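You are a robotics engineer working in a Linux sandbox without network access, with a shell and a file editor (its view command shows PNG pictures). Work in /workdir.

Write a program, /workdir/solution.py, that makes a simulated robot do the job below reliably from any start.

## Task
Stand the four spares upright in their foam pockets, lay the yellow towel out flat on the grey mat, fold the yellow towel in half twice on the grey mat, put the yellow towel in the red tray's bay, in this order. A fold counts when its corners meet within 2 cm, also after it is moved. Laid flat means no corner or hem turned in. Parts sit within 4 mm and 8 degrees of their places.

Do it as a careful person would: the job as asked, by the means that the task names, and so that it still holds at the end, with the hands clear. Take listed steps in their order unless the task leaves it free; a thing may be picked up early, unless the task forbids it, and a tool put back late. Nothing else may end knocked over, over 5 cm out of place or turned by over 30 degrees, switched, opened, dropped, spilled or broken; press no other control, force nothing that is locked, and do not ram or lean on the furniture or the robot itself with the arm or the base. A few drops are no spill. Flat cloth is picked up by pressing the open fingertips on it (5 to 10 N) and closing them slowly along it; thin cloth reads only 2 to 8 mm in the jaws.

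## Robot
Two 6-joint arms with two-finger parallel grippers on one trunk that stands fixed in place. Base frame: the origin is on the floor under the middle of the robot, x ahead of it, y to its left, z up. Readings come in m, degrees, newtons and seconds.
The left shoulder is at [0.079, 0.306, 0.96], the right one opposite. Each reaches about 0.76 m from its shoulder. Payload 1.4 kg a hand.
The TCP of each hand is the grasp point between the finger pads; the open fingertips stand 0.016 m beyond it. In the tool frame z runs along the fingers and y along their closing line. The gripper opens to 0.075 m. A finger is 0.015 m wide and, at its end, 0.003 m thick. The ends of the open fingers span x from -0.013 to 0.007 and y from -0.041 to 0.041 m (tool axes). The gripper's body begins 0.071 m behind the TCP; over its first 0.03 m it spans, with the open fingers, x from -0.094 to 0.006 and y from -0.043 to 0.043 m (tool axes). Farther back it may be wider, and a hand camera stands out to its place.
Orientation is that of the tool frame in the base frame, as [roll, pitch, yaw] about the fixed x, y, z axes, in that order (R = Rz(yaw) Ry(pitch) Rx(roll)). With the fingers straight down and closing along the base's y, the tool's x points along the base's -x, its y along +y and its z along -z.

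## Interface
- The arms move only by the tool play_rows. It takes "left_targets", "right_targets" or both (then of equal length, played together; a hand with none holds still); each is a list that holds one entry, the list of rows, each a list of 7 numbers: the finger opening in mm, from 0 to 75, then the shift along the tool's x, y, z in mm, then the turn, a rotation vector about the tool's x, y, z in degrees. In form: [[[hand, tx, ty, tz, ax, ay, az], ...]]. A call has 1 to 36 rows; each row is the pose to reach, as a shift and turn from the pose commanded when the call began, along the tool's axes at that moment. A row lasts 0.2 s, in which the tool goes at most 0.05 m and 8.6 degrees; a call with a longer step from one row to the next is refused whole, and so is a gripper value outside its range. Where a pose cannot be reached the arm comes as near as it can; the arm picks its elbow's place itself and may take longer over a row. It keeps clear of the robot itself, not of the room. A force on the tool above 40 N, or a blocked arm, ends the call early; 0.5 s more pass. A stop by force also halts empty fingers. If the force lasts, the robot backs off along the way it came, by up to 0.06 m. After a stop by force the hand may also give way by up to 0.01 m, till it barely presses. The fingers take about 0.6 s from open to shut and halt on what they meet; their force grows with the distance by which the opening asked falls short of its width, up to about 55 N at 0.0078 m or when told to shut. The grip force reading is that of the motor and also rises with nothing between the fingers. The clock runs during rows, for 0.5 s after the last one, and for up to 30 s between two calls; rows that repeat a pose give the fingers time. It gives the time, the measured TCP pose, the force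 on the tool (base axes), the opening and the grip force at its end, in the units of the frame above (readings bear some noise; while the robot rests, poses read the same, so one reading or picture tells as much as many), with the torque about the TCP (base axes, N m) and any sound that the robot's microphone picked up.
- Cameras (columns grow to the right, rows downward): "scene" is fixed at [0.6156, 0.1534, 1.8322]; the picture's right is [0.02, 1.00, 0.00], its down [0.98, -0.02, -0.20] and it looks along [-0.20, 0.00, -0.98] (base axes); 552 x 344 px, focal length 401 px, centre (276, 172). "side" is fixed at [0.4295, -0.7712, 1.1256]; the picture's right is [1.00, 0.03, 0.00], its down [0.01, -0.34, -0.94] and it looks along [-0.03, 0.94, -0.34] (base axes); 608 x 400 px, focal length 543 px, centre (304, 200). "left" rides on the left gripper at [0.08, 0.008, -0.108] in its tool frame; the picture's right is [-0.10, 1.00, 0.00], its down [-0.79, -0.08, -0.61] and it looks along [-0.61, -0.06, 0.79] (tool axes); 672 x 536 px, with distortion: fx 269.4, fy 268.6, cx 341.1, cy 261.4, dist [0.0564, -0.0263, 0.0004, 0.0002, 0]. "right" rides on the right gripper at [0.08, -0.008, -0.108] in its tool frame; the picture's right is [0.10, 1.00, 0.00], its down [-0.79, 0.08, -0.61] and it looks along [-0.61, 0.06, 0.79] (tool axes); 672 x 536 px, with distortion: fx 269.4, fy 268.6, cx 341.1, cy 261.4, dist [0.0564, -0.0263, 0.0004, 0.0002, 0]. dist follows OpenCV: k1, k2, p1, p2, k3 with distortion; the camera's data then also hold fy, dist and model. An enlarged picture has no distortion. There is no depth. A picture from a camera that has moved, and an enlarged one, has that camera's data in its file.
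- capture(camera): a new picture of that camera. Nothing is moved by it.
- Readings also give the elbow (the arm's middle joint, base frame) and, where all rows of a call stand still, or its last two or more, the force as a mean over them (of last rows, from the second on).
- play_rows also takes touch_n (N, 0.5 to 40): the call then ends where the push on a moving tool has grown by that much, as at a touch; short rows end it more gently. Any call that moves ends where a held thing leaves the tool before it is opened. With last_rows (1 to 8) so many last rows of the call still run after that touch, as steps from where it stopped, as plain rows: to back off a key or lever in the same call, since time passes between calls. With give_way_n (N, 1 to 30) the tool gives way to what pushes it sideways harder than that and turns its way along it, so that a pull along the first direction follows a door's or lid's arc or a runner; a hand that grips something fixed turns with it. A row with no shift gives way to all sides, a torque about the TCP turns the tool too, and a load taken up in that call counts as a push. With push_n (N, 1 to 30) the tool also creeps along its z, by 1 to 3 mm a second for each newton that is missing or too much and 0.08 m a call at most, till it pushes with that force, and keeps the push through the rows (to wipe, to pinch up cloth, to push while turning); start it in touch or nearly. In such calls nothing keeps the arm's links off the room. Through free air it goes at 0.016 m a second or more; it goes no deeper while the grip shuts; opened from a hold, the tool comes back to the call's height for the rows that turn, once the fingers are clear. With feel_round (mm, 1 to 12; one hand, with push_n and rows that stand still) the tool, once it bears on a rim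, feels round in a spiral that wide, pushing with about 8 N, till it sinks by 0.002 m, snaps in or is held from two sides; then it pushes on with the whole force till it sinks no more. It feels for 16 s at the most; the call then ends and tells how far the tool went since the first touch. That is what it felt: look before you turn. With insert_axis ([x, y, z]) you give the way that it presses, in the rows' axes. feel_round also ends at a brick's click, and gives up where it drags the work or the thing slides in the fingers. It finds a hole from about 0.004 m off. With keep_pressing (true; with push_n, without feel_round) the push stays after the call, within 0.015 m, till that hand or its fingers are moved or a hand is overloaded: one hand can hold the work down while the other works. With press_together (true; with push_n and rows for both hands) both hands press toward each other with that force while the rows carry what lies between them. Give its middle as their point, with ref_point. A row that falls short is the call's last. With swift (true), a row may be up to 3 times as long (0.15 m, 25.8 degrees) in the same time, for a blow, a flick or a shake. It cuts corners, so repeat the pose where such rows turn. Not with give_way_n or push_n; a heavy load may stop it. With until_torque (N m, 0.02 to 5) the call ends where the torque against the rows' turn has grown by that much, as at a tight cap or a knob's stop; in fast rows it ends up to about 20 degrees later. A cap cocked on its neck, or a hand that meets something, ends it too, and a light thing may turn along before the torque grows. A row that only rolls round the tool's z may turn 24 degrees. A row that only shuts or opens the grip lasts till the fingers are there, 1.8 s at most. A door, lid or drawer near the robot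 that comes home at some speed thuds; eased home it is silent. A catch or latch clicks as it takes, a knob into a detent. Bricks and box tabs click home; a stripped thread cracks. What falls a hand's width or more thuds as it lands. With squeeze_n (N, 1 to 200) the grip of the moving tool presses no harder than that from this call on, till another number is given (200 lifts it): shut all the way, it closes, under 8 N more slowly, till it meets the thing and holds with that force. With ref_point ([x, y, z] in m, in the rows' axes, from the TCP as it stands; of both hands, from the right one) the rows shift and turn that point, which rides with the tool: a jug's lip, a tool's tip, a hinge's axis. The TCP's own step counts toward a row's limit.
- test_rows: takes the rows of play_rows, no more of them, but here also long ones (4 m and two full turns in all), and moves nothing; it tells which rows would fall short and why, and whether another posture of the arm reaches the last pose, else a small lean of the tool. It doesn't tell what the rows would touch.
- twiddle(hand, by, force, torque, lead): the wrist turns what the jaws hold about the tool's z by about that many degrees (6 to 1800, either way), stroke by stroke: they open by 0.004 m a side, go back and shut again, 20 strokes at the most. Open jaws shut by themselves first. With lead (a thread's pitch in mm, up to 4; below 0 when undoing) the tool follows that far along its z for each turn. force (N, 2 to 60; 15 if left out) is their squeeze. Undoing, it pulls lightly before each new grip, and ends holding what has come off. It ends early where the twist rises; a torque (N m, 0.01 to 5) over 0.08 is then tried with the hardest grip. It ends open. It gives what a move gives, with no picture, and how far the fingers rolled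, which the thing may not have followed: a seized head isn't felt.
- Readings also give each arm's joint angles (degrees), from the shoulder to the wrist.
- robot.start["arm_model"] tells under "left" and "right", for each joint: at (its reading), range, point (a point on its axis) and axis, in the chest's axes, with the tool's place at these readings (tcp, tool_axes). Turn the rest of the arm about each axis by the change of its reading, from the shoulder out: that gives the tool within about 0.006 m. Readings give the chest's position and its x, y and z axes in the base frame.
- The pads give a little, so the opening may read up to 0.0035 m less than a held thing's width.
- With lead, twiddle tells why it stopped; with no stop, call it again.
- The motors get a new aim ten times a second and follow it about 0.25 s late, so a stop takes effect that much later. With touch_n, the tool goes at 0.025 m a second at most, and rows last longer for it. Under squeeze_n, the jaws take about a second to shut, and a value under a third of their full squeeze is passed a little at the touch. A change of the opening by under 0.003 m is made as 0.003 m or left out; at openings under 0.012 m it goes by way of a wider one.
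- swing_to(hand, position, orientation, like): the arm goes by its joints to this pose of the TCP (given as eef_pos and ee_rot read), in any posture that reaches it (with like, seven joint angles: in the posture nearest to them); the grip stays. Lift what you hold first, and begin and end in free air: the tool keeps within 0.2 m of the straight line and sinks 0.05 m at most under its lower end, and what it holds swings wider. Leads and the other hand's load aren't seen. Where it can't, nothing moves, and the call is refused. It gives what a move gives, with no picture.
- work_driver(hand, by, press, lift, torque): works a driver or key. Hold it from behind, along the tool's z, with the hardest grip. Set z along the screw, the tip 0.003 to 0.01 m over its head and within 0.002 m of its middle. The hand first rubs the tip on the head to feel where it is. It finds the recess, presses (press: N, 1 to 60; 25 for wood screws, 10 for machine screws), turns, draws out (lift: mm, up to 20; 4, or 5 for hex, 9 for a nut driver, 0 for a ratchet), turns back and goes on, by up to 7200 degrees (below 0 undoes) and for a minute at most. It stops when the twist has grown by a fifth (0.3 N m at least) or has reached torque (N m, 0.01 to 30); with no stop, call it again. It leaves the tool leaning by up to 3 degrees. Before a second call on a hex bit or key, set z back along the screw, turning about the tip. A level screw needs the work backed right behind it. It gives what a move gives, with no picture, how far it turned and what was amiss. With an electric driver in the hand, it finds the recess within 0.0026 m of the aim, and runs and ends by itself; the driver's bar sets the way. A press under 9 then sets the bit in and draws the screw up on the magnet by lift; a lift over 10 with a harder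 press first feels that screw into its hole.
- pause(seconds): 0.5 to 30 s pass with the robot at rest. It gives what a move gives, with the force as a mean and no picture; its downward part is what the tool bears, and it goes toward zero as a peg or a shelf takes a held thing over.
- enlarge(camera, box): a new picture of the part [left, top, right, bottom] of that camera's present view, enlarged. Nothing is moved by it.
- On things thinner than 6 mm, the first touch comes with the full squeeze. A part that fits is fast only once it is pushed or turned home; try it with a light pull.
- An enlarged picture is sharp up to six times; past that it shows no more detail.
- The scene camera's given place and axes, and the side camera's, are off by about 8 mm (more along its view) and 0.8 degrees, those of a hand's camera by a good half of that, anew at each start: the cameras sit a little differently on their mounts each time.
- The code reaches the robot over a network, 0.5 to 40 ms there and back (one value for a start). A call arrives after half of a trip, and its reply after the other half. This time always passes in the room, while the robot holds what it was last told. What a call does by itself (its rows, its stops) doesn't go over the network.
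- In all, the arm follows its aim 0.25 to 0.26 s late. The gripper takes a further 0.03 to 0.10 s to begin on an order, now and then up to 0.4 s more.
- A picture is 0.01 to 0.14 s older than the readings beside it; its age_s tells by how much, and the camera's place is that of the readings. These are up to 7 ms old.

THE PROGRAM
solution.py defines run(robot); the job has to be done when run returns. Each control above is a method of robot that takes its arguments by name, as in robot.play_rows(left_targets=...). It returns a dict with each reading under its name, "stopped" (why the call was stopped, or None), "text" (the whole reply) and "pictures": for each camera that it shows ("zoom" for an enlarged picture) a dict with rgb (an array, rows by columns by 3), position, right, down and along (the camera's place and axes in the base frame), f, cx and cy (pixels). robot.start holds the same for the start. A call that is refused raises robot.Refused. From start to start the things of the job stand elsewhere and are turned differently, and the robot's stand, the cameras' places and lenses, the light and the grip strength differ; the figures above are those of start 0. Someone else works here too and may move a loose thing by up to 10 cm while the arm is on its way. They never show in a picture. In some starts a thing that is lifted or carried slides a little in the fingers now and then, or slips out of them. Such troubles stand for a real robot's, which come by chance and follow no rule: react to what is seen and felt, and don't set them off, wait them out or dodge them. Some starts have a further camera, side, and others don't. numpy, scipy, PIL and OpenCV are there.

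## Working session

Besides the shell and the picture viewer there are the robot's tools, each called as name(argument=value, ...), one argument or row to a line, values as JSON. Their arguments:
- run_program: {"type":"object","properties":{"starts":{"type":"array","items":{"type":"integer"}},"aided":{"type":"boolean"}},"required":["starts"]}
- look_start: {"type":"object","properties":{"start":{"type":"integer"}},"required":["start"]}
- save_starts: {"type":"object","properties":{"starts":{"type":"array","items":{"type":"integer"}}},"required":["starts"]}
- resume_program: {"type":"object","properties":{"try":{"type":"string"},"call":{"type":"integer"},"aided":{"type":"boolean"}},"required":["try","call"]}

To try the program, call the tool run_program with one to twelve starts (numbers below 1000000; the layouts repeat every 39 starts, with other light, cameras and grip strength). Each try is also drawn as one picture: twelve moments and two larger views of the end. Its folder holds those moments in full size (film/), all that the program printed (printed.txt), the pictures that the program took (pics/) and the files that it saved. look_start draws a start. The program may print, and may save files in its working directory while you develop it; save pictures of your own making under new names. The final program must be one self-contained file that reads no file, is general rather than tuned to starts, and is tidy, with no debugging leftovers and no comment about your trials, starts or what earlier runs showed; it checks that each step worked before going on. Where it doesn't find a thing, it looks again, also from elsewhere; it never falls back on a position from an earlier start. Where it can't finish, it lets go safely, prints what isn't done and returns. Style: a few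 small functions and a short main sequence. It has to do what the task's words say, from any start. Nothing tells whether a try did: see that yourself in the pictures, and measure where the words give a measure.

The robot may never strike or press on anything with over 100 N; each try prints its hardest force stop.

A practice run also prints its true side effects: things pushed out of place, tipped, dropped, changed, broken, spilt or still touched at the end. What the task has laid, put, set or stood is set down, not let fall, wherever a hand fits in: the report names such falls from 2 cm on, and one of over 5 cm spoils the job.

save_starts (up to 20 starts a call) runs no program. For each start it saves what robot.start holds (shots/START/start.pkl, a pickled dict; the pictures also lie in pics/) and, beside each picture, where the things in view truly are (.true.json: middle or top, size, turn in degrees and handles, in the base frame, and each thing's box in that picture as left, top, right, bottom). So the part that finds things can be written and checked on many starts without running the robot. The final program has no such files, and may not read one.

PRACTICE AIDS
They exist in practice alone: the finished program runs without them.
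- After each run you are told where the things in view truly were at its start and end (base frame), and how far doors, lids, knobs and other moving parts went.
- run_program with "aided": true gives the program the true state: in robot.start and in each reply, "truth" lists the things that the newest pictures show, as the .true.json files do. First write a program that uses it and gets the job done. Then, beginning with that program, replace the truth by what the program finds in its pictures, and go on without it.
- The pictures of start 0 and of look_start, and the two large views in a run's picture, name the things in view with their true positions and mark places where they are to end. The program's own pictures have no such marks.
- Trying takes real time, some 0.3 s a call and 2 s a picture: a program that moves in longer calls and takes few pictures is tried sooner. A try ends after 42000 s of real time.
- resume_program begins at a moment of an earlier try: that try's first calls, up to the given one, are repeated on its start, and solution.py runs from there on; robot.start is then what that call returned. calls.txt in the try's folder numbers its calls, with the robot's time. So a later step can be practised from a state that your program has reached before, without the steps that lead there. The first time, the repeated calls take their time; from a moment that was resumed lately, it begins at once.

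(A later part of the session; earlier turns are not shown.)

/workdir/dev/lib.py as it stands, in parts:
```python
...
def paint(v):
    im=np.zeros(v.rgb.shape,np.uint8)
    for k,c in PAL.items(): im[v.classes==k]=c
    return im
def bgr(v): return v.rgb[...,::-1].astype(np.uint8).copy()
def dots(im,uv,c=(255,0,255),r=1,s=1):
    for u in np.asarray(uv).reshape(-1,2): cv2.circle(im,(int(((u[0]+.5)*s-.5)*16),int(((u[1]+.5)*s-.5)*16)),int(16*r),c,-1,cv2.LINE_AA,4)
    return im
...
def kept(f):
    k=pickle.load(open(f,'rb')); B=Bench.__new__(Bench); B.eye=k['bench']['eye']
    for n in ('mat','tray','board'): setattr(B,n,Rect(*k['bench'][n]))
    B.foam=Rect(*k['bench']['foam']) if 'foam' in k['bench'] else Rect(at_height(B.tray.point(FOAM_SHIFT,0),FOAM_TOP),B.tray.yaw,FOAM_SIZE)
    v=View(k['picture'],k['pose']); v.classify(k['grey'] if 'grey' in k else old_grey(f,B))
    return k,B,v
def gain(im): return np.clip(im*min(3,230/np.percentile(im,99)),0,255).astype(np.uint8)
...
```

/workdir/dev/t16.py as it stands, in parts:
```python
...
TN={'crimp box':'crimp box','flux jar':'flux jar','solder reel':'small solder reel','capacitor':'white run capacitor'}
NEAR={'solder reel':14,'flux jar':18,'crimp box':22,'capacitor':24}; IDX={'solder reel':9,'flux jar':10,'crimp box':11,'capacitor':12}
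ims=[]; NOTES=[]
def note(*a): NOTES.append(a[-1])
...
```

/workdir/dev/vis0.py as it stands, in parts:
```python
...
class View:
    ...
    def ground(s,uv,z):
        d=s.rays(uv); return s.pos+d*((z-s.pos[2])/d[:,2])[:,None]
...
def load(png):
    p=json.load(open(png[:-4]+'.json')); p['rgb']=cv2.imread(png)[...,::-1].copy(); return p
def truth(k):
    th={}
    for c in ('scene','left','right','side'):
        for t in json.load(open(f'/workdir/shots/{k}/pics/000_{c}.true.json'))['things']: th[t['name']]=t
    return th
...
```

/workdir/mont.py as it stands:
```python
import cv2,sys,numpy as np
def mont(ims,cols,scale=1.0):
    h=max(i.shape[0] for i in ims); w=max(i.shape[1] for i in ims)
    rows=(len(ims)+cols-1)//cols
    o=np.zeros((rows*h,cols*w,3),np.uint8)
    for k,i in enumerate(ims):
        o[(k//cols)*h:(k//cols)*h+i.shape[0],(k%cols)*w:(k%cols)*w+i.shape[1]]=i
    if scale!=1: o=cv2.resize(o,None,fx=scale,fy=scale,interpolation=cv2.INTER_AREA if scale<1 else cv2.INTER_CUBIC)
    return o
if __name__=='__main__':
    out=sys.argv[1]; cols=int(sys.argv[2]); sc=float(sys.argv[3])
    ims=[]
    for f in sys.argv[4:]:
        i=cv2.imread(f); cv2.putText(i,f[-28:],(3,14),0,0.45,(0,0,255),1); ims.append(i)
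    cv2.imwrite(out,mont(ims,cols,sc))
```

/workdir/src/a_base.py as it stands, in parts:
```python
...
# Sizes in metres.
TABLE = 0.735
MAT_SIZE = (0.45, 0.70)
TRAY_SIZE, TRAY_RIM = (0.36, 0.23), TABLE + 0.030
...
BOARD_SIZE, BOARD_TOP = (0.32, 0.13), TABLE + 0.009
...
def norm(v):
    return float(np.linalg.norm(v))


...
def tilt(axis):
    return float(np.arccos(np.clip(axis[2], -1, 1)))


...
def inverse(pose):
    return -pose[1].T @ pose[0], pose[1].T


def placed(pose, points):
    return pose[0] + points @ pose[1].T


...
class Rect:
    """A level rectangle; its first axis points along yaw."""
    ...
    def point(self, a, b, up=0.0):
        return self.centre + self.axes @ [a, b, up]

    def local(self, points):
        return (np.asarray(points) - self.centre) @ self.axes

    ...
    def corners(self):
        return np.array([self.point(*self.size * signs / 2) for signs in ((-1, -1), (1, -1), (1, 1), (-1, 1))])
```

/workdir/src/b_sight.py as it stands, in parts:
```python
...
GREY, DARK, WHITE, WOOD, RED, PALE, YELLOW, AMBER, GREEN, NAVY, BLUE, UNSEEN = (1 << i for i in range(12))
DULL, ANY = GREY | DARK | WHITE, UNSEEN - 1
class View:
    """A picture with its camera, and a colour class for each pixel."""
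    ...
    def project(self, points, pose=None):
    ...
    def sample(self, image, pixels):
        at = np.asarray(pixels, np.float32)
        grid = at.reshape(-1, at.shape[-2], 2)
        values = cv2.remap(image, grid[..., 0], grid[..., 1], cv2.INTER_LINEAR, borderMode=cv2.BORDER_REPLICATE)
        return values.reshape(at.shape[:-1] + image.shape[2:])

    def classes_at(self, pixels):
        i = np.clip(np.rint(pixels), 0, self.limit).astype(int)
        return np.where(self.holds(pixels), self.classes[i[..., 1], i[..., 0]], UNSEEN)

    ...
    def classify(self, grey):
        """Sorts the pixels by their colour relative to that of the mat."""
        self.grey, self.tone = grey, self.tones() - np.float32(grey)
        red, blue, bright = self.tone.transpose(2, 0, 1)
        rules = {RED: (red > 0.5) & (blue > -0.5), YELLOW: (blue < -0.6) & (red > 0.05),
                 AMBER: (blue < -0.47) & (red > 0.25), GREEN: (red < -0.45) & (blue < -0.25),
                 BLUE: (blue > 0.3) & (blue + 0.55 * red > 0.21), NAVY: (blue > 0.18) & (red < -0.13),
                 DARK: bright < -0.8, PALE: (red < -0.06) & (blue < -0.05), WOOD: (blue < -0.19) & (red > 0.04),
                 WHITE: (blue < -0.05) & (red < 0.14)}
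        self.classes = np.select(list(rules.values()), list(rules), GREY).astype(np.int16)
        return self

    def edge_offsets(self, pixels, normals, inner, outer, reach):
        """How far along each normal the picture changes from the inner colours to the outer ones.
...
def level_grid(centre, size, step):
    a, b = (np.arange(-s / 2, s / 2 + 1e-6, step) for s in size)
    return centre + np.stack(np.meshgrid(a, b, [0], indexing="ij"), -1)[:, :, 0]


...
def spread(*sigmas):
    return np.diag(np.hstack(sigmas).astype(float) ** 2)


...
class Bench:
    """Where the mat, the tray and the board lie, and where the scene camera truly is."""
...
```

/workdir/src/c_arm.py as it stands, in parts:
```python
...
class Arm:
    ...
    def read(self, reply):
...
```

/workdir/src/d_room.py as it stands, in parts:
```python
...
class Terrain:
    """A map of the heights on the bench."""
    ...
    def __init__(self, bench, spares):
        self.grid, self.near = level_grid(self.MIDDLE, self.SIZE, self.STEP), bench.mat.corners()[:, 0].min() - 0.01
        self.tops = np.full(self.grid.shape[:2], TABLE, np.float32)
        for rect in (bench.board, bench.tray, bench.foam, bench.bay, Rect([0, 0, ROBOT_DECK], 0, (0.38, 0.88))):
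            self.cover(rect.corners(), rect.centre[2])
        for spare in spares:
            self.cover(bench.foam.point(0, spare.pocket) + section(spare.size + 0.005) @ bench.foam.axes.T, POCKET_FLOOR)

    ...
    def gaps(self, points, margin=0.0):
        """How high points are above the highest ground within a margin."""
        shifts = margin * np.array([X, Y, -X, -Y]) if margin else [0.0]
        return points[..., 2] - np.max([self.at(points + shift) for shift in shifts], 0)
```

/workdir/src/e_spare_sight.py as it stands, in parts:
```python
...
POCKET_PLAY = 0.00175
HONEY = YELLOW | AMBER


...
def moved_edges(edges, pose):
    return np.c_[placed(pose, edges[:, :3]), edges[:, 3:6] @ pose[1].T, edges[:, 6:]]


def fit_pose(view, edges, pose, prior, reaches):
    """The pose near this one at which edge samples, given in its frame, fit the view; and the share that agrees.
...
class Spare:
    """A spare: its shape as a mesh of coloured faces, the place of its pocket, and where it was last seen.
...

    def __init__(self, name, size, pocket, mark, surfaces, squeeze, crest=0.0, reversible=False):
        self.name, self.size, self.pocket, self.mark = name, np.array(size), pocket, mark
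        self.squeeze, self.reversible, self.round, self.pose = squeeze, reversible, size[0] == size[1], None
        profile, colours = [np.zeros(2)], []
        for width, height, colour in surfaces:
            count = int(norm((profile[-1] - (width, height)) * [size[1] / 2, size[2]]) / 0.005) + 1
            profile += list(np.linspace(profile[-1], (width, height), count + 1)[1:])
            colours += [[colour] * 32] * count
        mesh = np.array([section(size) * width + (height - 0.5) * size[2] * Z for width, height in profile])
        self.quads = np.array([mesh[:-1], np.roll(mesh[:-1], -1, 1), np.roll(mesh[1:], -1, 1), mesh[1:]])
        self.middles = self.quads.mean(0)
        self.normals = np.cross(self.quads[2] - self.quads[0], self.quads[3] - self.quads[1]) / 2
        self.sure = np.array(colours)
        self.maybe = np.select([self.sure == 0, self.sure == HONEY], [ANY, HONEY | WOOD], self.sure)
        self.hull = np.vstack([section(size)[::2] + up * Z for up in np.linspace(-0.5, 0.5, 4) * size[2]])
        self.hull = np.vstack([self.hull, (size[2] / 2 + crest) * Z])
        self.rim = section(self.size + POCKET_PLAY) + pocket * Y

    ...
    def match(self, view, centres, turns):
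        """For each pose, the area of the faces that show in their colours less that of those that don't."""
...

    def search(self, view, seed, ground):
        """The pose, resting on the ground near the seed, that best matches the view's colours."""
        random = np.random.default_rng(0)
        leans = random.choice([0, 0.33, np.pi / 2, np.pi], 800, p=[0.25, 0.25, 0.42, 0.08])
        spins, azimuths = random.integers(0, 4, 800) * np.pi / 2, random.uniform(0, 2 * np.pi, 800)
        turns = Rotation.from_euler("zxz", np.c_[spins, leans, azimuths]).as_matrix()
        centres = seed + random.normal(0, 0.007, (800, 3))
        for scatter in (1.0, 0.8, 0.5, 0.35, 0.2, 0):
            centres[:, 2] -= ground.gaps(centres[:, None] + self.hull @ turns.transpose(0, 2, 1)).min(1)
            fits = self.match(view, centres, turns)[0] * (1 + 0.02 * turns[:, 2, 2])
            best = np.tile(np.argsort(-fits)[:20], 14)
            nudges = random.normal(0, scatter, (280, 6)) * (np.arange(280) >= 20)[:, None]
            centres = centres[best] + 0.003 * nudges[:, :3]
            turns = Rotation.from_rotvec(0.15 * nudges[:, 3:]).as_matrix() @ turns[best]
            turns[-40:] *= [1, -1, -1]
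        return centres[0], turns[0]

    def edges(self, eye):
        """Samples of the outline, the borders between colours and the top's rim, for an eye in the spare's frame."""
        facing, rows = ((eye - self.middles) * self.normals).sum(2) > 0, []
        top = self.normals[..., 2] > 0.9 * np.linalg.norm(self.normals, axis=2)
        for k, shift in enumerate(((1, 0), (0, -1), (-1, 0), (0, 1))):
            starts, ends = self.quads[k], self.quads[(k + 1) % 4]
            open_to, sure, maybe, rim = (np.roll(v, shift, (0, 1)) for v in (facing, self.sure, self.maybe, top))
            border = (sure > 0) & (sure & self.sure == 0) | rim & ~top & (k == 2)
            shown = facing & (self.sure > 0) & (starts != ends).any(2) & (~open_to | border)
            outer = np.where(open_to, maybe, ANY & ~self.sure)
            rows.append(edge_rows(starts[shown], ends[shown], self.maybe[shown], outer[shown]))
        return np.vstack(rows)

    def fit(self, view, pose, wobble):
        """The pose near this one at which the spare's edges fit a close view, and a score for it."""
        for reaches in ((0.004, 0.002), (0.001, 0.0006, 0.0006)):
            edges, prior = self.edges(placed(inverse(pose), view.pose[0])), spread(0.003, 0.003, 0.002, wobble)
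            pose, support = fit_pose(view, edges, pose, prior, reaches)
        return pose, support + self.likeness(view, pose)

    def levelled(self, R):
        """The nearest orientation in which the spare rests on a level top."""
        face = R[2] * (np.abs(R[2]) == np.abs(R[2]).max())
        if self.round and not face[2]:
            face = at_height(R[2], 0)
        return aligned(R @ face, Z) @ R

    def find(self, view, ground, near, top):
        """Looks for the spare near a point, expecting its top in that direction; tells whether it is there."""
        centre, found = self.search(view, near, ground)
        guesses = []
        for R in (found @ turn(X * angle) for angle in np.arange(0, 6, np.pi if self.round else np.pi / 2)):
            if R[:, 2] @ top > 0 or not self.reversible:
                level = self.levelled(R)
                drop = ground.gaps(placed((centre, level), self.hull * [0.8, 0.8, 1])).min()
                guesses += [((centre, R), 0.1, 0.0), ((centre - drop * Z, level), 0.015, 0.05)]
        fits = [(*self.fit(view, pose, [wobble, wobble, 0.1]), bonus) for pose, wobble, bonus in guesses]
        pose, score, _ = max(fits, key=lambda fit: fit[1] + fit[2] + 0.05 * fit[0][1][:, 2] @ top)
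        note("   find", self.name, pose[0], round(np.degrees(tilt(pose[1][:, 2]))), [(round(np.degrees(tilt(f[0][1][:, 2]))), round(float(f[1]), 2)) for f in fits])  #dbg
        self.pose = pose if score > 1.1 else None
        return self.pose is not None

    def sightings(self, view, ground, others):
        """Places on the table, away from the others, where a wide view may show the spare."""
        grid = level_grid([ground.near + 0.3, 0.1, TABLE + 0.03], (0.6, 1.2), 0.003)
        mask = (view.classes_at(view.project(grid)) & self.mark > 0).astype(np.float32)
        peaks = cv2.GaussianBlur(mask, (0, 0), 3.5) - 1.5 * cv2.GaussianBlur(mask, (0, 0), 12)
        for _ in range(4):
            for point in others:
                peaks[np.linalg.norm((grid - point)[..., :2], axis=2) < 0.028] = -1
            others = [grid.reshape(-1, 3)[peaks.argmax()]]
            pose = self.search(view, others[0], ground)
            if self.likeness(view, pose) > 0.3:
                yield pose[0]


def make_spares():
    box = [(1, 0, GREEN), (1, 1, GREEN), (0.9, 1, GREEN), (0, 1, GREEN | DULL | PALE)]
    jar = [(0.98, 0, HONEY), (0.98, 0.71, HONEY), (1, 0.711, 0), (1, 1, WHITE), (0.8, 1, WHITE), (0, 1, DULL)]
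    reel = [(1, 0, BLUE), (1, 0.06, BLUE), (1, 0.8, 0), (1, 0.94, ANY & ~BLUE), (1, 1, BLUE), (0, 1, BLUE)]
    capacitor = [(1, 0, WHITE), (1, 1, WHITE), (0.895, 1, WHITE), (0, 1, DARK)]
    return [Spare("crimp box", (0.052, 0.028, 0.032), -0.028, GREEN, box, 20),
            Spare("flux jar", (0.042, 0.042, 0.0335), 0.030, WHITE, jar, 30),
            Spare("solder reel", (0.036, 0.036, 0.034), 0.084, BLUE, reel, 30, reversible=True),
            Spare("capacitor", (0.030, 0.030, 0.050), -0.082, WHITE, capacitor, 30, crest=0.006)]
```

```bash
cd /workdir; python3 - <<'E'
f='src/e_spare_sight.py'
s=open(f).read()
def sub(a,b):
    global s
    assert s.count(a)==1,a; s=s.replace(a,b)
sub('HONEY = YELLOW | AMBER\n','HONEY, PRINTED = YELLOW | AMBER, UNSEEN << 1\nPOSTURES = ((0, 0), (0.33, 1), (np.pi / 2, 0), (np.pi / 2, 1), (np.pi, 0))  # the lean, and whether it may vary\n')
sub('np.select([self.sure == 0, self.sure == HONEY], [ANY, HONEY | WOOD], self.sure)','np.select([self.sure & PRINTED > 0, self.sure == HONEY], [ANY, HONEY | WOOD], self.sure)\n        self.sure &= ANY')
a=s.index('    def search('); b=s.index('    def edges(')
s=s[:a]+'''    def search(self, view, seed, ground, lean, free):
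        """The pose with this lean, resting on the ground near the seed, that best matches the view's colours."""
        random = np.random.default_rng(0)
        spins, azimuths = random.integers(0, 4, 240) * np.pi / 2, random.uniform(0, 2 * np.pi, 240)
        turns = Rotation.from_euler("zxz", np.c_[spins, np.full(240, lean), azimuths]).as_matrix()
        centres = seed + random.normal(0, 0.008, (240, 3))
        for scatter in (1.2, 0.8, 0.5, 0.3, 0.2, 0):
            centres[:, 2] -= ground.gaps(centres[:, None] + 0.9 * self.hull @ turns.transpose(0, 2, 1)).min(1) - 0.002
            best = np.tile(np.argsort(-self.match(view, centres, turns)[0])[:10], 12)
            nudges = random.normal(0, scatter, (120, 6)) * (np.arange(120) >= 10)[:, None]
            centres = centres[best] + 0.003 * nudges[:, :3]
            turns = Rotation.from_rotvec([0.1 * free, 0.1 * free, 0.2] * nudges[:, 3:]).as_matrix() @ turns[best]
        return centres[0], turns[0]

'''+s[b:]
a=s.index('    def levelled('); b=s.index('    def sightings(')
s=s[:a]+'''    def find(self, view, ground, near, top):
        """Looks for the spare near a point, expecting its top in that direction; tells whether it is there."""
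        fits = []
        for lean, free in POSTURES:
            centre, found = self.search(view, near, ground, lean, free)
            for R in [found] + [found * [1, -1, -1]] * (lean == np.pi / 2):
                if R[:, 2] @ top > 0 or not self.reversible:
                    pose, score = self.fit(view, (centre, R), [0.015 + 0.1 * free] * 2 + [0.1])
                    fits.append((score + 0.05 * (R[:, 2] @ top - free), pose))
        score, pose = max(fits, key=lambda fit: fit[0])
        note("   find", self.name, pose[0], round(np.degrees(tilt(pose[1][:, 2]))), [(round(np.degrees(tilt(f[1][1][:, 2]))), round(float(f[0]), 2)) for f in fits])  #dbg
        self.pose = pose if score > 1.05 else None
        return self.pose is not None

'''+s[b:]
sub('''            pose = self.search(view, others[0], ground)
            if self.likeness(view, pose) > 0.3:
                yield pose[0]''','''            poses = [self.search(view, others[0], ground, lean, 0) for lean in (0, np.pi / 2)]
            likeness, centre = max((self.likeness(view, pose), list(pose[0])) for pose in poses)
            if likeness > 0.3:
                yield np.array(centre)''')
sub('(0, 1, GREEN | DULL | PALE)','(0, 1, GREEN | PRINTED)')
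sub('(1, 0.711, 0), (1, 1, WHITE), (0.8, 1, WHITE), (0, 1, DULL)','(1, 0.711, WHITE), (1, 1, WHITE), (0.8, 1, WHITE), (0, 1, WHITE | PRINTED)')
sub('(1, 0.8, 0)','(1, 0.8, PRINTED)')
open(f,'w').write(s)
E
python3 dev/t16.py 6 9 3 13 21 22 16 19 2 7 14 17
```

```text
6 crimp  T 0 [1, 1, 1, 2] scene [-0.6 -0.2 -0.1] 1 1.9 | near [-1.8 -1.   1.7] 0.7 0.17s [(1,1.92),(179,1.72),(85,1.33),(28,1.28)]
6 flux j T 0 [2, 284, 131] scene [-0.5  0.2 -0.3] 1 1.86 | near [ 0.  -0.2  2. ] 0.8 0.20s [(1,1.67),(17,1.41),(59,0.62),(90,0.17)]
6 solder T 0 [1, 4] scene [-0.5  0.1 -0.1] 1 1.81 | near [ 0.1 -0.1  0.6] 0.2 0.17s [(0,1.77),(22,1.42),(65,0.76),(90,0.71)]
6 capaci T 0 [4, 287, 391, 289] scene [ 0.  -0.1 -0.3] 0 1.98 | near [-1.1 -1.2  3.6] 0.2 0.20s [(0,1.82),(0,1.72),(179,1.06),(90,0.21)]
9 crimp  T 0 [2, 1] scene [-0.5  0.2 -0.6] 1 1.91 | near [-1.7 -0.2  0.2] 0.5 0.16s [(1,1.98),(179,1.87),(7,1.64),(83,1.4)]
9 flux j T 0 [1, 158, 238] scene [-0.8 -0.3  0.1] 1 1.66 | near [-0.9 -0.9  0.4] 0.8 0.20s [(1,1.68),(28,1.42),(65,0.79),(90,0.57)]
9 solder T 0 [1, 258, 308, 372] scene [-1.2 -0.4  1.9] 1 1.78 | near [-0.7 -1.4 -1. ] 0.4 0.17s [(0,1.76),(58,1.27),(20,1.16),(90,0.7)]
9 capaci T 0 [196, 229, 4, 193] scene [-0.4 -0.1 -0.4] 0 1.94 | near [-2.2 -0.6  2.7] 0.3 0.20s [(0,1.89),(0,1.78),(179,0.78),(90,-0.16)]
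3 crimp  T 0 [2, 1, 3] scene [-0.2 -0.6 -0.1] 0 1.96 | near [ 0.4 -1.1  0.3] 0.2 0.16s [(0,1.94),(0,1.89),(180,1.77),(82,1.44)]
3 flux j T 0 [1, 87, 444] scene [-0.6 -0.7 -0.1] 0 1.76 | near [-0.5 -1.1  0.6] 0.3 0.19s [(0,1.84),(0,1.81),(57,0.75),(90,0.22)]
3 solder T 0 [1, 196, 208, 252] scene [-1.1  0.4 -0.3] 1 1.75 | near [ 0.4  0.5 -0.9] 0.3 0.16s [(0,1.69),(62,1.28),(12,1.1),(90,0.56)]
3 capaci T90 [5, 229, 454, 332] scene [-0.3  0.4  2.2] 99 1.63 | near [-2.  -1.2  2.4] 90.1 0.19s [(90,1.99),(91,1.92),(90,1.88),(89,1.82)]
13 crimp  T18 [4, 2] scene [0.5 0.7 6.6] 21 1.44 | near [-1.3 -0.7  2.2] 17.1 0.16s [(17,1.5),(80,1.32),(100,1.26),(90,1.16)]
13 flux j T 0 [190, 1, 405, 404] scene [-0.3  0.5 -0.5] 0 1.64 | near [ 1.1  7.3 -1.5] 0.4 0.19s [(0,1.68),(0,1.63),(57,0.62),(90,0.09)]
13 solder T 0 [1] scene [0.  0.2 0.1] 1 1.67 | near [ 0.2 -0.4 -0. ] 0.1 0.16s [(0,1.85),(21,1.5),(60,0.9),(90,0.69)]
13 capaci T90 [1, 243, 259, 229] scene [0.1 0.5 0.1] 90 1.9 | near [-1.8  1.4  1.6] 90.2 0.20s [(90,1.99),(90,1.89),(92,1.87),(85,1.18)]
21 crimp  T 0 [5, 5, 13] scene [ 0.3  0.9 -0.3] 0 1.95 | near [ 1.6  1.  -1.1] 0.4 0.16s [(0,1.97),(179,1.87),(90,1.5),(90,1.5)]
21 flux j T 0 [1, 192, 158] scene [-0.2 -0.2 -0.2] 0 1.93 | near [-0.7  1.3  0.7] 0.5 0.19s [(0,1.8),(1,1.73),(61,0.65),(90,0.1)]
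21 solder T 0 [2] scene [-0.4 -0.5  0.8] 1 1.67 | near [-0.4 -0.2 -0.8] 0.3 0.17s [(0,1.84),(52,1.38),(23,1.28),(90,0.48)]
21 capaci T90 [3, 284, 257, 3] scene [-0.2  0.3  0.1] 90 1.93 | near [ 1.3  0.4 -1.1] 90.1 0.21s [(90,1.71),(90,1.64),(90,1.11),(89,1.05)]
22 crimp  T 0 [2, 2] scene [-0.8 -0.7 -0.3] 0 1.85 | near [-1.7 -1.   1.8] 0.2 0.16s [(0,1.92),(0,1.88),(180,1.76),(83,1.51)]
22 flux j T17 [5, 334, 327, 328] scene [ 0.  -0.8  0.4] 16 1.75 | near [-0.   0.4 -0.3] 16.4 0.19s [(16,1.78),(0,1.08),(90,0.44),(77,0.34)]
22 solder T90 [2, 5, 305] scene [-1.6  0.2  1.6] 79 1.06 | near [-0.3 -0.8  0.7] 91.2 0.16s [(90,1.38),(91,1.38),(50,-0.37),(0,-0.44)]
22 capacitor NOT FOUND [(0, -0.24), (33, 0.01), (90, 0.37), (90, -0.11), (88, 0.43), (91, 0.01), (180, 0.21)]
16 crimp  T 0 [2, 4, 3, 3] scene [0.6 1.6 0.6] 1 1.95 | near [1.1 1.8 2.2] 0.6 0.15s [(1,1.92),(179,1.71),(90,1.08),(90,1.07)]
16 flux j T17 [11] scene [0.7 3.1 0.7] 16 1.94 | near [1.9 1.2 2.5] 16.8 0.18s [(17,1.84),(0,1.07),(67,1.07),(90,0.66)]
16 solder T 0 [2, 164] scene [ 1.6  1.5 -0.2] 1 1.71 | near [0.8 1.7 1.3] 0.8 0.17s [(1,1.78),(57,1.28),(28,1.22),(90,0.82)]
16 capaci T 0 [4, 310, 308, 307] scene [ 1.8  0.4 -0.1] 1 1.96 | near [ 0.9 -0.3  4.4] 0.3 0.21s [(0,1.75),(0,1.73),(180,0.98),(90,0.25)]
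19 crimp  T 0 [3, 2] scene [-0.5  0.4 -0.4] 0 1.89 | near [ 0.   1.  -0.6] 0.3 0.16s [(0,1.94),(0,1.84),(180,1.73),(90,1.21)]
19 flux j T16 [7, 231, 167, 205] scene [-1.1  0.7 -0.8] 16 1.87 | near [-9.1 12.6  1.2] 14.5 0.19s [(14,1.89),(0,1.27),(66,0.69),(90,0.38)]
19 solder T 0 [3, 313, 2] scene [-0.5  0.5  0. ] 1 1.74 | near [-1.  -0.9 -0.4] 0.2 0.16s [(0,1.78),(45,1.48),(22,1.31),(90,0.83)]
19 capaci T 0 [4, 278, 293, 286] scene [-0.3  0.6 -0.7] 0 1.98 | near [-2.1  0.   4.4] 0.3 0.20s [(0,1.87),(0,1.84),(180,0.94),(90,-0.09)]
2 crimp  T 0 [1, 4] scene [ 0.2  1.1 -0.5] 0 1.93 | near [-2.4  0.3  1.3] 0.3 0.16s [(0,1.95),(180,1.7),(90,1.45),(83,1.44)]
2 flux j T17 [4] scene [0.4 0.8 0.2] 16 1.93 | near [-6.2 12.8  1.5] 15.1 0.20s [(15,1.85),(0,1.25),(64,0.76),(90,0.62)]
2 solder T 0 [2] scene [-0.1  1.5 -0.6] 0 1.79 | near [-0.2  0.5 -0.2] 0.4 0.17s [(0,1.85),(19,1.42),(61,0.95),(90,0.79)]
2 capaci T 0 [170, 4, 172] scene [ 0.5  0.9 -0.6] 1 1.98 | near [-2.   0.5  4.7] 0.2 0.20s [(0,1.83),(0,1.81),(180,0.94),(95,-0.02)]
7 crimp  T 0 [1, 2] scene [ 0.3  0.8 -0.8] 1 1.97 | near [-0.1 -0.6 -0.5] 0.5 0.16s [(1,1.97),(180,1.8),(6,1.76),(90,1.19)]
7 flux j T 0 [1, 154] scene [ 0.2 -0.2 -0.2] 1 1.87 | near [-1.5  0.2 -0.2] 0.3 0.19s [(0,1.83),(0,1.75),(52,0.89),(90,0.1)]
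7 solder T 0 [2, 2] scene [ 0.6  0.5 -0.2] 1 1.76 | near [ 1.7 -0.3  0.6] 0.2 0.16s [(0,1.62),(1,1.45),(90,0.99),(75,0.83)]
7 capaci T90 [2, 212, 182, 209] scene [0.5 0.4 0.7] 90 1.97 | near [1.5 1.4 0.4] 90.2 0.19s [(90,1.82),(90,1.78),(90,1.24),(89,1.22)]
14 crimp  T16 [2, 12, 16] scene [0.1 0.7 0.3] 16 1.77 | near [-1.2  0.7  0.3] 15.3 0.16s [(15,1.89),(0,1.32),(86,1.23),(94,1.2)]
14 flux j T 0 [2] scene [ 0.4  1.3 -0.8] 0 1.88 | near [-0.7  1.7  3.3] 1.2 0.18s [(1,1.71),(21,1.7),(69,0.95),(90,0.8)]
14 solder T 0 [18, 283, 244, 274] scene [-0.2  1.2  0.4] 0 1.12 | near [-1.   1.  -0.5] 0.2 0.15s [(0,1.76),(0,1.66),(57,1.22),(90,0.83)]
14 capaci T 0 [4, 239, 242, 239] scene [ 0.3  0.6 -0.2] 0 1.95 | near [-1.8 -0.5  3.3] 0.1 0.21s [(0,1.89),(0,1.86),(179,0.92),(86,-0.16)]
17 crimp  T 0 [0, 4] scene [-0.5 -0.5 -0.4] 1 1.69 | near [-3.6 -0.4  2.1] 0.3 0.17s [(0,1.96),(180,1.83),(83,1.6),(90,1.52)]
17 flux j T20 [5, 174, 206] scene [-0.6 -0.5 -0.1] 20 1.83 | near [-2.6  0.1  1.4] 19.8 0.19s [(20,1.76),(0,1.19),(63,0.56),(90,0.18)]
17 solder T 0 [1] scene [-0.6 -0.8  0.1] 0 1.76 | near [-0.4 -1.8 -1.3] 0.1 0.17s [(0,1.67),(50,1.39),(22,1.3),(90,0.84)]
17 capaci T 0 [128, 114, 4, 121] scene [-1.1 -0.4 -0. ] 0 1.95 | near [-5.1  0.1  5.3] 0.0 0.20s [(0,1.95),(0,1.86),(180,0.85),(99,-0.08)]
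```

```bash
cd /workdir; cat > dev/t19.py <<'E'
exec(open('/workdir/dev/t16.py').read().split("if __name__")[0])
for k,n in ((22,7),(22,12),(22,9),(14,9),(13,11),(13,22)):
    K,B,v=kept(glob.glob(f'runs/013_start{k}/v{n:03d}_*.pkl')[0]); ims+=[cv2.resize(gain(bgr(v)),(480,300)),cv2.resize(paint(v),(480,300))]
cv2.imwrite('v/a.png',mont(ims,4))
E
python3 dev/t19.py
```

```text
(no output)
```

View /workdir/v/a.png

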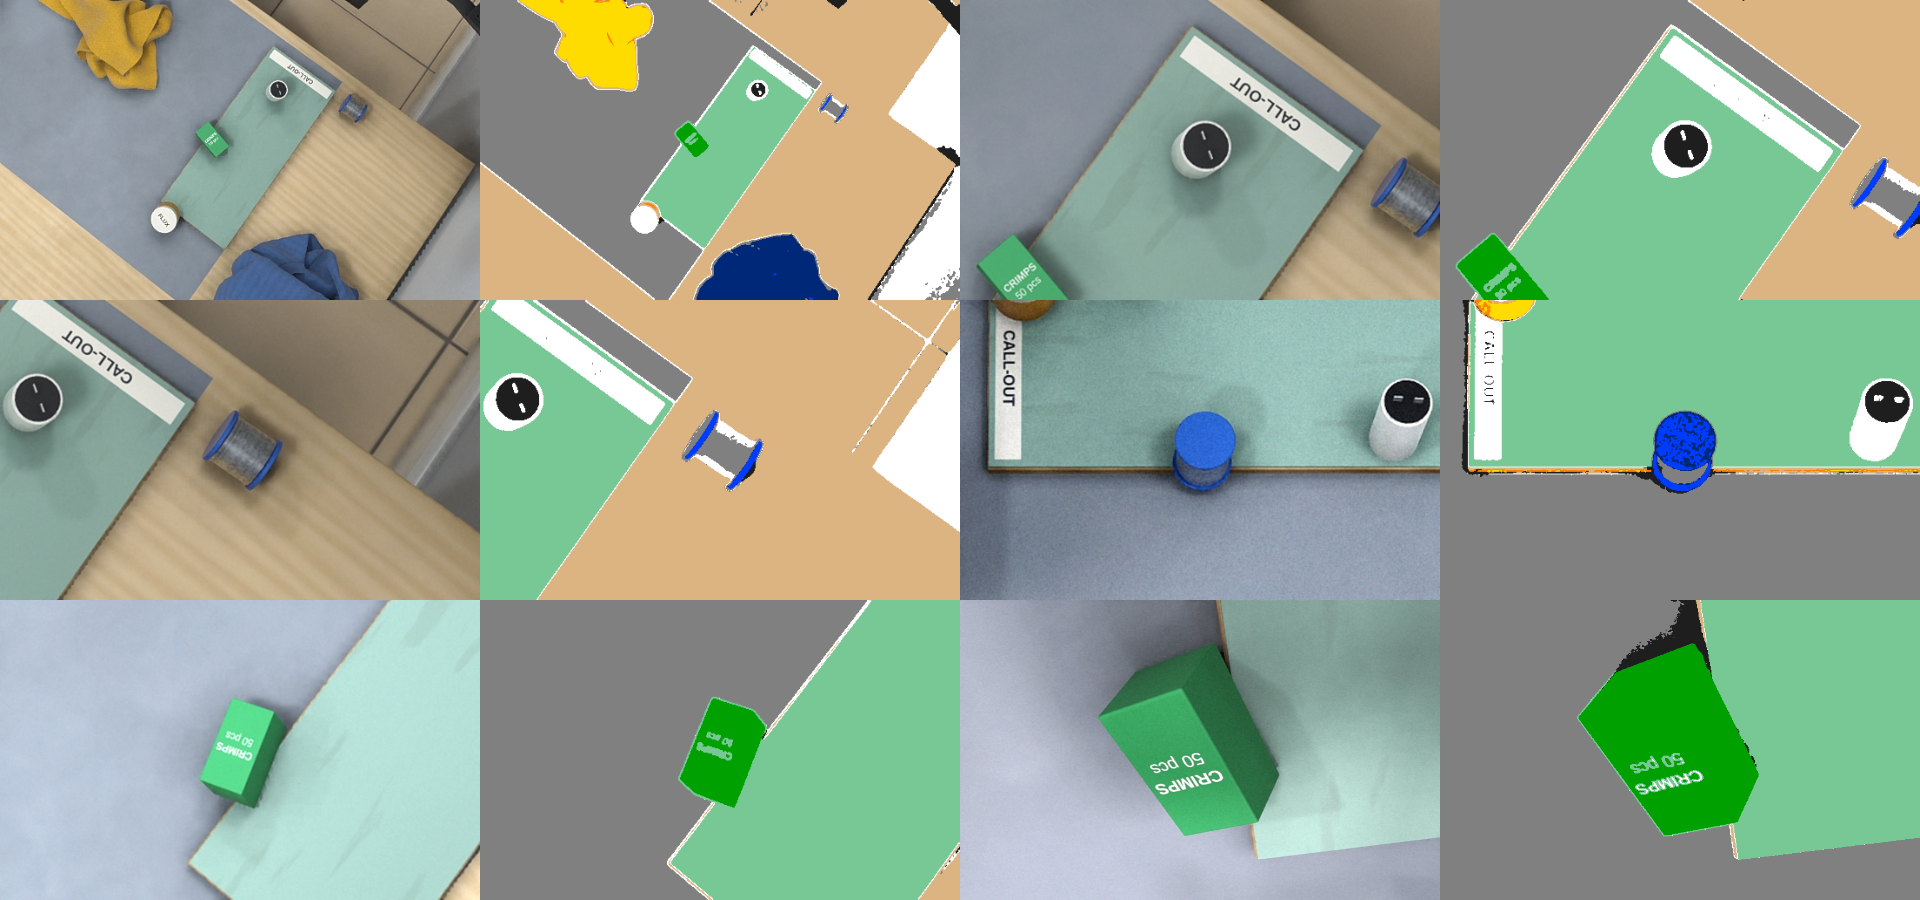

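```bash
cd /workdir; cat > dev/t20.py <<'E'
exec(open('/workdir/dev/lib.py').read())
for k in range(26):
    S=pickle.load(open(f'shots/{k}/start.pkl','rb')); T=truth(k); B=Bench(S['pictures']['scene']); M=np.array(T['grey mat']['top'])
    v=View(S['pictures']['scene'],B.eye).classify(B.grey); out=[]
    if 'small solder reel' in T:
        p=B.mat.centre+(np.array(T['small solder reel']['centre'])-M)@B.mat.axes.T+.017*Z; t=v.sample(v.tone,v.project(level_grid(p,(.012,.012),.004).reshape(-1,3))); out.append(np.median(t,0).round(2))
    p=B.mat.centre+(np.array(T['blue t-shirt']['centre'])-M)@B.mat.axes.T; t=v.sample(v.tone,v.project(level_grid(p,(.1,.1),.004).reshape(-1,3))); out+=[np.median(t,0).round(2),np.percentile(t[:,1],[2,98]).round(2),np.percentile(t[:,1]+.55*t[:,0],98).round(2)]
    print(k,*out,(B.mat.centre-M)[:2].round(3),'board',((B.mat.local(B.board.centre)[:2]-(T['narrow spares board']['centre']-M)[:2])*1000).round(),'tray',((B.mat.local(B.tray.centre)[:2]-(T['red call-out tray']['centre']-M)[:2])*1000).round())
E
python3 dev/t20.py
```

```text
Traceback (most recent call last):
  File "/workdir/dev/t20.py", line 7, in <module>
    p=B.mat.centre+(np.array(T['blue t-shirt']['centre'])-M)@B.mat.axes.T; t=v.sample(v.tone,v.project(level_grid(p,(.1,.1),.004).reshape(-1,3))); out+=[np.median(t,0).round(2),np.percentile(t[:,1],[2,98]).round(2),np.percentile(t[:,1]+.55*t[:,0],98).round(2)]
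                             ~^^^^^^^^^^^^^^^^
KeyError: 'blue t-shirt'
```

```bash
cd /workdir; sed -i "s/p=B.mat.centre+(np.array(T\['blue t-shirt'\]\['centre'\])-M)@B.mat.axes.T;/p=B.mat.point(.136,.482,.06);/" dev/t20.py; python3 dev/t20.py
```

```text
0 [-0.16  0.28 -0.69] [-0.26  0.31 -0.4 ] [0.25 0.32] 0.18 [-0.017  0.01 ] board [-1.  0.] tray [-0.  1.]
1 [-0.31  0.41 -0.21] [-0.25  0.28 -0.34] [0.26 0.3 ] 0.17 [-0.001  0.005] board [-1.  0.] tray [-1. -1.]
2 [-0.51  0.55 -0.42] [-0.26  0.31 -0.42] [0.25 0.32] 0.18 [-0.006 -0.018] board [-1.  2.] tray [-1.  0.]
3 [-0.49  0.55 -0.48] [-0.26  0.31 -0.38] [0.24 0.33] 0.19 [ 0.009 -0.004] board [-1. -1.] tray [-0. -1.]
4 [-0.46  0.53 -0.51] [-0.26  0.31 -0.47] [0.25 0.32] 0.18 [-0.005 -0.003] board [-1.  1.] tray [-1.  1.]
5 [-0.49  0.53 -0.5 ] [-0.26  0.3  -0.41] [0.12 0.32] 0.18 [ 0.004 -0.003] board [-1.  1.] tray [-3.  1.]
6 [-0.49  0.53 -0.28] [-0.25  0.3  -0.32] [0.24 0.31] 0.18 [-0.006  0.003] board [-1.  0.] tray [-3.  1.]
7 [-0.49  0.53 -0.36] [-0.26  0.31 -0.37] [0.26 0.33] 0.19 [-0.001  0.009] board [2. 2.] tray [-1. -1.]
8 [-0.49  0.54 -0.48] [-0.26  0.31 -0.42] [0.24 0.32] 0.18 [-0.01  -0.007] board [-2.  6.] tray [-1.  1.]
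9 [-0.46  0.54 -0.42] [-0.25  0.31 -0.42] [0.25 0.34] 0.2 [0.009 0.017] board [-2. -1.] tray [-2.  2.]
10 [-0.5   0.53 -0.46] [-0.26  0.31 -0.4 ] [0.28 0.33] 0.19 [0.004 0.006] board [0. 1.] tray [-1. -0.]
11 [-0.47  0.51 -0.44] [-0.26  0.31 -0.37] [-0.01  0.32] 0.18 [-0.004 -0.008] board [-1.  1.] tray [-2.  1.]
12 [-0.29  0.42 -0.23] [-0.25  0.31 -0.44] [0.27 0.32] 0.18 [-0.007  0.004] board [0. 0.] tray [-0. -1.]
13 [-0.42  0.49 -0.4 ] [-0.26  0.29 -0.42] [0.25 0.33] 0.18 [-0.009 -0.008] board [-0.  1.] tray [-1. -1.]
14 [-0.66  0.57 -0.41] [-0.32  0.34 -0.43] [0.3  0.37] 0.22 [ 0.005 -0.001] board [1. 1.] tray [-1.  1.]
15 [-0.51  0.53 -0.34] [-0.26  0.31 -0.4 ] [0.26 0.32] 0.18 [-0.006 -0.002] board [2. 0.] tray [-2.  0.]
16 [-0.53  0.52 -0.39] [-0.26  0.3  -0.44] [0.26 0.33] 0.2 [-0.013  0.017] board [3. 1.] tray [-2. -1.]
17 [-0.41  0.5  -0.38] [-0.26  0.3  -0.37] [0.24 0.31] 0.17 [0.019 0.022] board [-1.  0.] tray [-2. -0.]
18 [-0.54  0.55 -0.42] [-0.26  0.31 -0.4 ] [0.26 0.32] 0.18 [-0.003  0.002] board [-1.  1.] tray [0. 0.]
19 [-0.32  0.46 -0.39] [-0.26  0.32 -0.49] [0.25 0.33] 0.19 [ 0.007 -0.002] board [-2.  1.] tray [-3.  1.]
20 [-0.55  0.56 -0.45] [-0.27  0.31 -0.44] [0.25 0.33] 0.18 [ 0.003 -0.013] board [-1.  1.] tray [-2.  0.]
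21 [-0.52  0.55 -0.49] [-0.26  0.31 -0.38] [0.27 0.32] 0.18 [ 0.006 -0.01 ] board [-1. -0.] tray [ 0. -1.]
22 [ 0.03 -0.03 -0.18] [-0.25  0.3  -0.45] [0.24 0.34] 0.18 [0.018 0.005] board [ 3. -0.] tray [-1.  0.]
23 [-0.52  0.55 -0.48] [-0.26  0.3  -0.41] [0.25 0.32] 0.18 [0.002 0.003] board [-1.  0.] tray [-1. -1.]
24 [-0.5   0.55 -0.46] [-0.26  0.31 -0.43] [0.25 0.33] 0.19 [ 0.013 -0.009] board [2. 1.] tray [-2.  1.]
25 [-0.33  0.41 -0.22] [-0.26  0.29 -0.45] [0.25 0.32] 0.18 [-0.003 -0.018] board [0. 0.] tray [ 3. -4.]
```

```bash
cd /workdir; python3 - <<'E'
def sub(f,a,b,n=1):
    s=open(f).read(); assert s.count(a)>=1,(f,a); open(f,'w').write(s.replace(a,b,n))
sub('src/b_sight.py',"BLUE: (blue > 0.3) & (blue + 0.55 * red > 0.21), NAVY: (blue > 0.18) & (red < -0.13),\n                 DARK:","BLUE: (blue > 0.3) & (blue + 0.55 * red > 0.21) | (blue > 0.42),\n                 NAVY: (blue > 0.18) & (red < -0.13), DARK:")
sub('src/b_sight.py',"PALE: (red < -0.06) & (blue < -0.05), WOOD: (blue < -0.19) & (red > 0.04),\n                 WHITE","PALE: (red < -0.06) & (blue < -0.05),\n                 WOOD: (blue < -0.19) & (red > 0.04), WHITE")
f='src/e_spare_sight.py'
sub(f,'''        grid = level_grid([ground.near + 0.3, 0.1, TABLE + 0.03], (0.6, 1.2), 0.003)
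        mask = (view.classes_at(view.project(grid)) & self.mark > 0).astype(np.float32)
        peaks = cv2.GaussianBlur(mask, (0, 0), 3.5) - 1.5 * cv2.GaussianBlur(mask, (0, 0), 12)
        for _ in range(4):''','''        grid = level_grid(ground.table.centre + 0.03 * Z, ground.table.size, 0.003)
        masks = [(view.classes_at(view.project(grid)) & mark > 0).astype(np.float32) for mark in self.marks]
        peaks = np.max([cv2.GaussianBlur(m, (0, 0), 3.5) - 2 * cv2.GaussianBlur(m, (0, 0), 12) for m in masks], 0)
        for _ in range(6):''')
sub(f,"pocket, mark, surfaces","pocket, marks, surfaces")
sub(f,"self.pocket, self.mark = name, np.array(size), pocket, mark","self.pocket, self.marks = name, np.array(size), pocket, marks")
sub(f,"-0.028, GREEN,","-0.028, [GREEN],"); sub(f,"0.030, WHITE, jar","0.030, [WHITE, WHITE | AMBER], jar"); sub(f,"0.084, BLUE,","0.084, [BLUE],"); sub(f,"-0.082, WHITE,","-0.082, [WHITE, WHITE | DARK],")
sub('src/d_room.py',"self.grid, self.near = level_grid(self.MIDDLE, self.SIZE, self.STEP), bench.mat.corners()[:, 0].min() - 0.01","self.grid = level_grid(self.MIDDLE, self.SIZE, self.STEP)\n        self.table = Rect(bench.mat.point(TABLE_SHIFT, 0), bench.mat.yaw, TABLE_SIZE)")
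sub('src/a_base.py',"TABLE = 0.735\n","TABLE, TABLE_SIZE, TABLE_SHIFT = 0.735, (0.58, 1.2), 0.05\n")
E
cat > dev/t17.py <<'E'
exec(open('/workdir/dev/t16.py').read().split("if __name__")[0])
def residual(v,s,pose,reach=5):
    e=moved_edges(s.edges(placed(inverse(pose),v.pose[0])),pose); px=v.project(e[:,:3]); al=v.project(e[:,:3]+1e-3*e[:,3:6])-px
    n=al[:,::-1]*[-1,1]/np.linalg.norm(al,axis=1,keepdims=True); off,found=v.edge_offsets(px,n,*e[:,6:].T.astype(int),reach); return off,found,px,n
def mk(name,x):
    if name=='flux jar': return Spare(name,(x[0],x[0],x[1]),0,WHITE,[(x[3],0,HONEY),(x[3],x[2],HONEY),(1,x[2]+.001,WHITE),(1,1,WHITE),(.8,1,WHITE),(0,1,WHITE|PRINTED)],1)
    if name=='capacitor': return Spare(name,(x[0],x[0],x[1]),0,WHITE,[(1,0,WHITE),(1,x[3],WHITE),(x[2],x[3],WHITE),(x[2],1,DARK),(0,1,DARK)],1)
    if name=='solder reel': return Spare(name,(x[0],x[0],x[1]),0,BLUE,[(1,0,BLUE),(1,x[2],BLUE),(1,0.8,PRINTED),(1,1-x[2],ANY&~BLUE),(1,1,BLUE),(0,1,BLUE)],1)
    return Spare(name,tuple(x),0,GREEN,[(1,0,GREEN),(1,1,GREEN),(.9,1,GREEN),(0,1,GREEN|PRINTED)],1)
X0={'flux jar':([.042,.0335,.71,.98],[.0002,.0004,.015,.01]),'capacitor':([.030,.050,.895,.98],[.0002,.0007,.01,.01]),'solder reel':([.036,.034,.06],[.0002,.0004,.012]),'crimp box':([.052,.028,.032],[.0002]*3)}
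for name in sys.argv[1:]:
    data=[]; x=np.array(X0[name][0]); st=np.array(X0[name][1]); s=[q for q in make_spares() if q.name==name][0]
    for k in (6,9,16,19,2,7,14,17,3,13,21,22):
            K,B,v=kept(glob.glob(f'runs/013_start{k}/v{NEAR[name]:03d}_*.pkl')[0]); t=K['truth'][TN[name]]; M=np.array(K['truth']['grey mat']['top']); c=B.mat.centre+(np.array(t['centre'])-M)@B.mat.axes.T
            if t['tilt'] not in (0,90) or (name,k) in (('flux jar',13),('flux jar',14),('solder reel',22)): continue
            s.find(v,Terrain(B,[]),c,Z); data.append((v,*s.pose,t['tilt']))
    def cost(x,show=False):
        s=mk(name,x); tot=0; Z_=[]
        for v,c,R,tl in data:
            z=TABLE+x[0]/2 if tl else BOARD_TOP+s.size[2]/2
            p,_=fit_pose(v,s.edges(placed(inverse((c,R)),v.pose[0])),(c,R),spread(.003,.003,.003,.006,.006,.03),(.001,.0005)); off,f,px,n=residual(v,s,p)
            tot+=np.minimum(off[f]**2,2).mean()+0.01*((p[0][2]-z)/0.001)**2; Z_.append(round(float(p[0][2]-z)*1000,1))
            if show==2 and len(ims)<40 and len(Z_)<4:
                im=cv2.resize(gain(bgr(v)),None,fx=2,fy=2,interpolation=cv2.INTER_CUBIC); dots(im,px,(255,0,255),1.2,2); u=np.int32(v.project(p[0])*2); ims.append(im[max(0,u[1]-300):u[1]+300,max(0,u[0]-300):u[0]+300])
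        if show: print(name,x,round(tot/len(data),3),Z_,np.mean(Z_).round(2))
        return tot
    best=cost(x,True)
    for it in range(7):
        for i in range(len(x)):
            for sg in (1,-1):
                y=x.copy(); y[i]+=sg*st[i]*(1 if it<5 else .5); c=cost(y)
                if c<best: best,x=c,y; break
    cost(x,2)
cv2.imwrite('v/a.png',mont(ims,3))
E
python3 dev/t17.py capacitor "flux jar" "solder reel" "crimp box"; python3 dev/t16.py 22 14 13 9 17
```

```text
capacitor [0.03  0.05  0.895 0.98 ] 0.762 [3.5, 2.4, 4.5, 4.2, 4.5, 2.8, 3.2, 5.1, 5.0, 3.1, -1.9, 4.4] 3.4
capacitor [0.0305 0.0507 0.895  1.    ] 0.415 [0.3, -0.9, 1.1, 0.9, 1.5, -2.5, -0.3, 1.8, -0.8, -1.5, -3.9, 1.2] -0.26
flux jar [0.042  0.0335 0.71   0.98  ] 0.427 [1.8, 0.6, 0.2, 1.1, 0.4] 0.82
flux jar [0.0423 0.0331 0.71   0.99  ] 0.244 [0.7, -0.4, -0.9, -0.0, -0.8] -0.28
solder reel [0.036 0.034 0.06 ] 0.526 [0.4, -1.3, 2.4, -0.3, -0.1, -0.7, -0.4, -1.9, -1.4, 0.1, -0.6] -0.35
solder reel [0.036  0.0334 0.06  ] 0.503 [1.1, -0.5, 3.1, 0.6, 0.7, 0.5, 0.3, -1.1, -0.6, 0.6, 0.1] 0.44
crimp box [0.052 0.028 0.032] 0.157 [1.8, 0.2, 2.2, -0.6, 1.4, -0.6, 2.1, 0.2, -1.2, 2.0] 0.75
crimp box [0.0523 0.028  0.0323] 0.096 [0.6, -0.8, 1.1, -1.8, 0.3, -1.7, 1.0, -0.9, -2.4, 0.8] -0.38
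22 crimp  T 0 [2, 2] scene [-0.8 -0.7 -0.3] 0 1.94 | near [-1.8 -1.   1.9] 0.2 0.16s [(0,1.98),(0,1.87),(83,1.49),(97,1.48)]
22 flux j T17 [4, 338, 328, 330, 516] scene [-0.  -0.8  1.2] 16 1.73 | near [-0.   0.4 -0.3] 16.3 0.20s [(16,1.8),(0,1.07),(90,0.44),(86,0.42)]
22 solder T90 [5, 6, 297] scene [-0.9  0.2  1.9] 79 1.05 | near [-0.5 -0.7  0.6] 90.8 0.16s [(90,1.39),(91,1.39),(0,-0.43)]
22 capaci T 0 [4, 69, 54, 336, 60, 363] scene [-1.1 -0.6 -0.3] 1 1.97 | near [-0.2 -0.6  4.6] 0.4 0.21s [(0,1.91),(0,1.86),(180,0.94),(90,-0.09)]
14 crimp  T16 [2, 14] scene [0.1 0.9 0. ] 16 1.77 | near [-1.2  0.7  0.3] 15.3 0.17s [(15,1.89),(1,1.29),(90,1.09),(180,1.08)]
14 flux j T 0 [2, 7] scene [ 0.4  1.3 -0.9] 0 1.85 | near [0.3 6.7 5.2] 27.0 0.20s [(27,1.91),(1,1.69),(66,1.02),(90,0.78)]
14 solder T 0 [0, 417, 249, 323, 315, 0] scene [-0.1  1.5 -0.1] 0 1.84 | near [-1.   1.  -0.5] 0.2 0.17s [(0,1.76),(22,1.48),(60,0.99),(90,0.83)]
14 capaci T 0 [4, 236, 363, 4] scene [ 0.3  0.6 -0. ] 0 1.98 | near [-1.8 -0.5  3.4] 0.1 0.19s [(0,1.89),(0,1.87),(179,0.88),(77,-0.17)]
13 crimp  T18 [4, 2] scene [0.5 0.6 6.1] 21 1.43 | near [-0.2 -0.8  0. ] 80.0 0.15s [(80,1.41),(26,1.38),(100,1.35),(90,1.14)]
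13 flux j T 0 [192, 2, 256, 337, 269, 1] scene [-0.1  0.5 -0.1] 0 1.62 | near [ 1.1  7.3 -1.6] 0.4 0.18s [(0,1.71),(6,1.29),(57,0.55),(90,0.06)]
13 solder T 0 [0] scene [0.  0.1 0.1] 1 1.67 | near [ 0.1 -0.4  0.1] 0.3 0.16s [(0,1.85),(20,1.27),(54,1.21),(90,0.67)]
13 capaci T90 [1, 230, 269, 246, 262, 248] scene [0.1 0.5 0.1] 90 1.91 | near [-1.8  1.4  1.6] 90.2 0.20s [(90,1.99),(90,1.89),(92,1.85),(88,1.75)]
9 crimp  T 0 [2, 2] scene [-0.5  0.2 -0.6] 1 1.91 | near [-1.7 -0.2  0.2] 0.5 0.15s [(1,1.98),(179,1.87),(83,1.4),(97,1.31)]
9 flux j T 0 [1, 159, 376, 245, 157] scene [-0.8 -0.3  0.1] 1 1.67 | near [0.6 0.1 1.9] 13.7 0.19s [(14,1.88),(1,1.71),(68,0.75),(90,0.56)]
9 solder T 0 [2, 266, 304, 381, 289, 367] scene [-1.2 -0.1  0. ] 1 1.78 | near [-0.6 -1.4 -1.2] 0.5 0.16s [(1,1.82),(22,1.36),(55,1.05),(90,0.44)]
9 capaci T 0 [4, 200, 418, 228, 198, 416] scene [-0.4 -0.  -0.5] 0 2.0 | near [-2.2 -0.6  2.8] 0.3 0.20s [(0,1.89),(0,1.78),(179,0.75),(90,-0.29)]
17 crimp  T 0 [0, 1] scene [-0.5 -0.5 -0.4] 1 1.71 | near [-3.6 -0.4  2.1] 0.3 0.16s [(0,1.98),(180,1.81),(83,1.6),(90,1.52)]
17 flux j T20 [4, 170, 208] scene [-0.6 -0.5 -0.3] 20 1.82 | near [-2.6  0.2  1.4] 19.8 0.19s [(20,1.85),(0,1.16),(59,0.6),(90,0.06)]
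17 solder T 0 [1] scene [-0.6 -0.8  0.1] 1 1.69 | near [-0.4 -1.9 -1.5] 0.2 0.17s [(0,1.73),(22,1.3),(57,1.22),(90,0.84)]
17 capaci T 0 [4, 129, 114] scene [-1.1 -0.3  0. ] 0 1.89 | near [-5.2  0.1  5.3] 0.0 0.20s [(0,1.95),(0,1.87),(180,0.85),(85,-0.22)]
```

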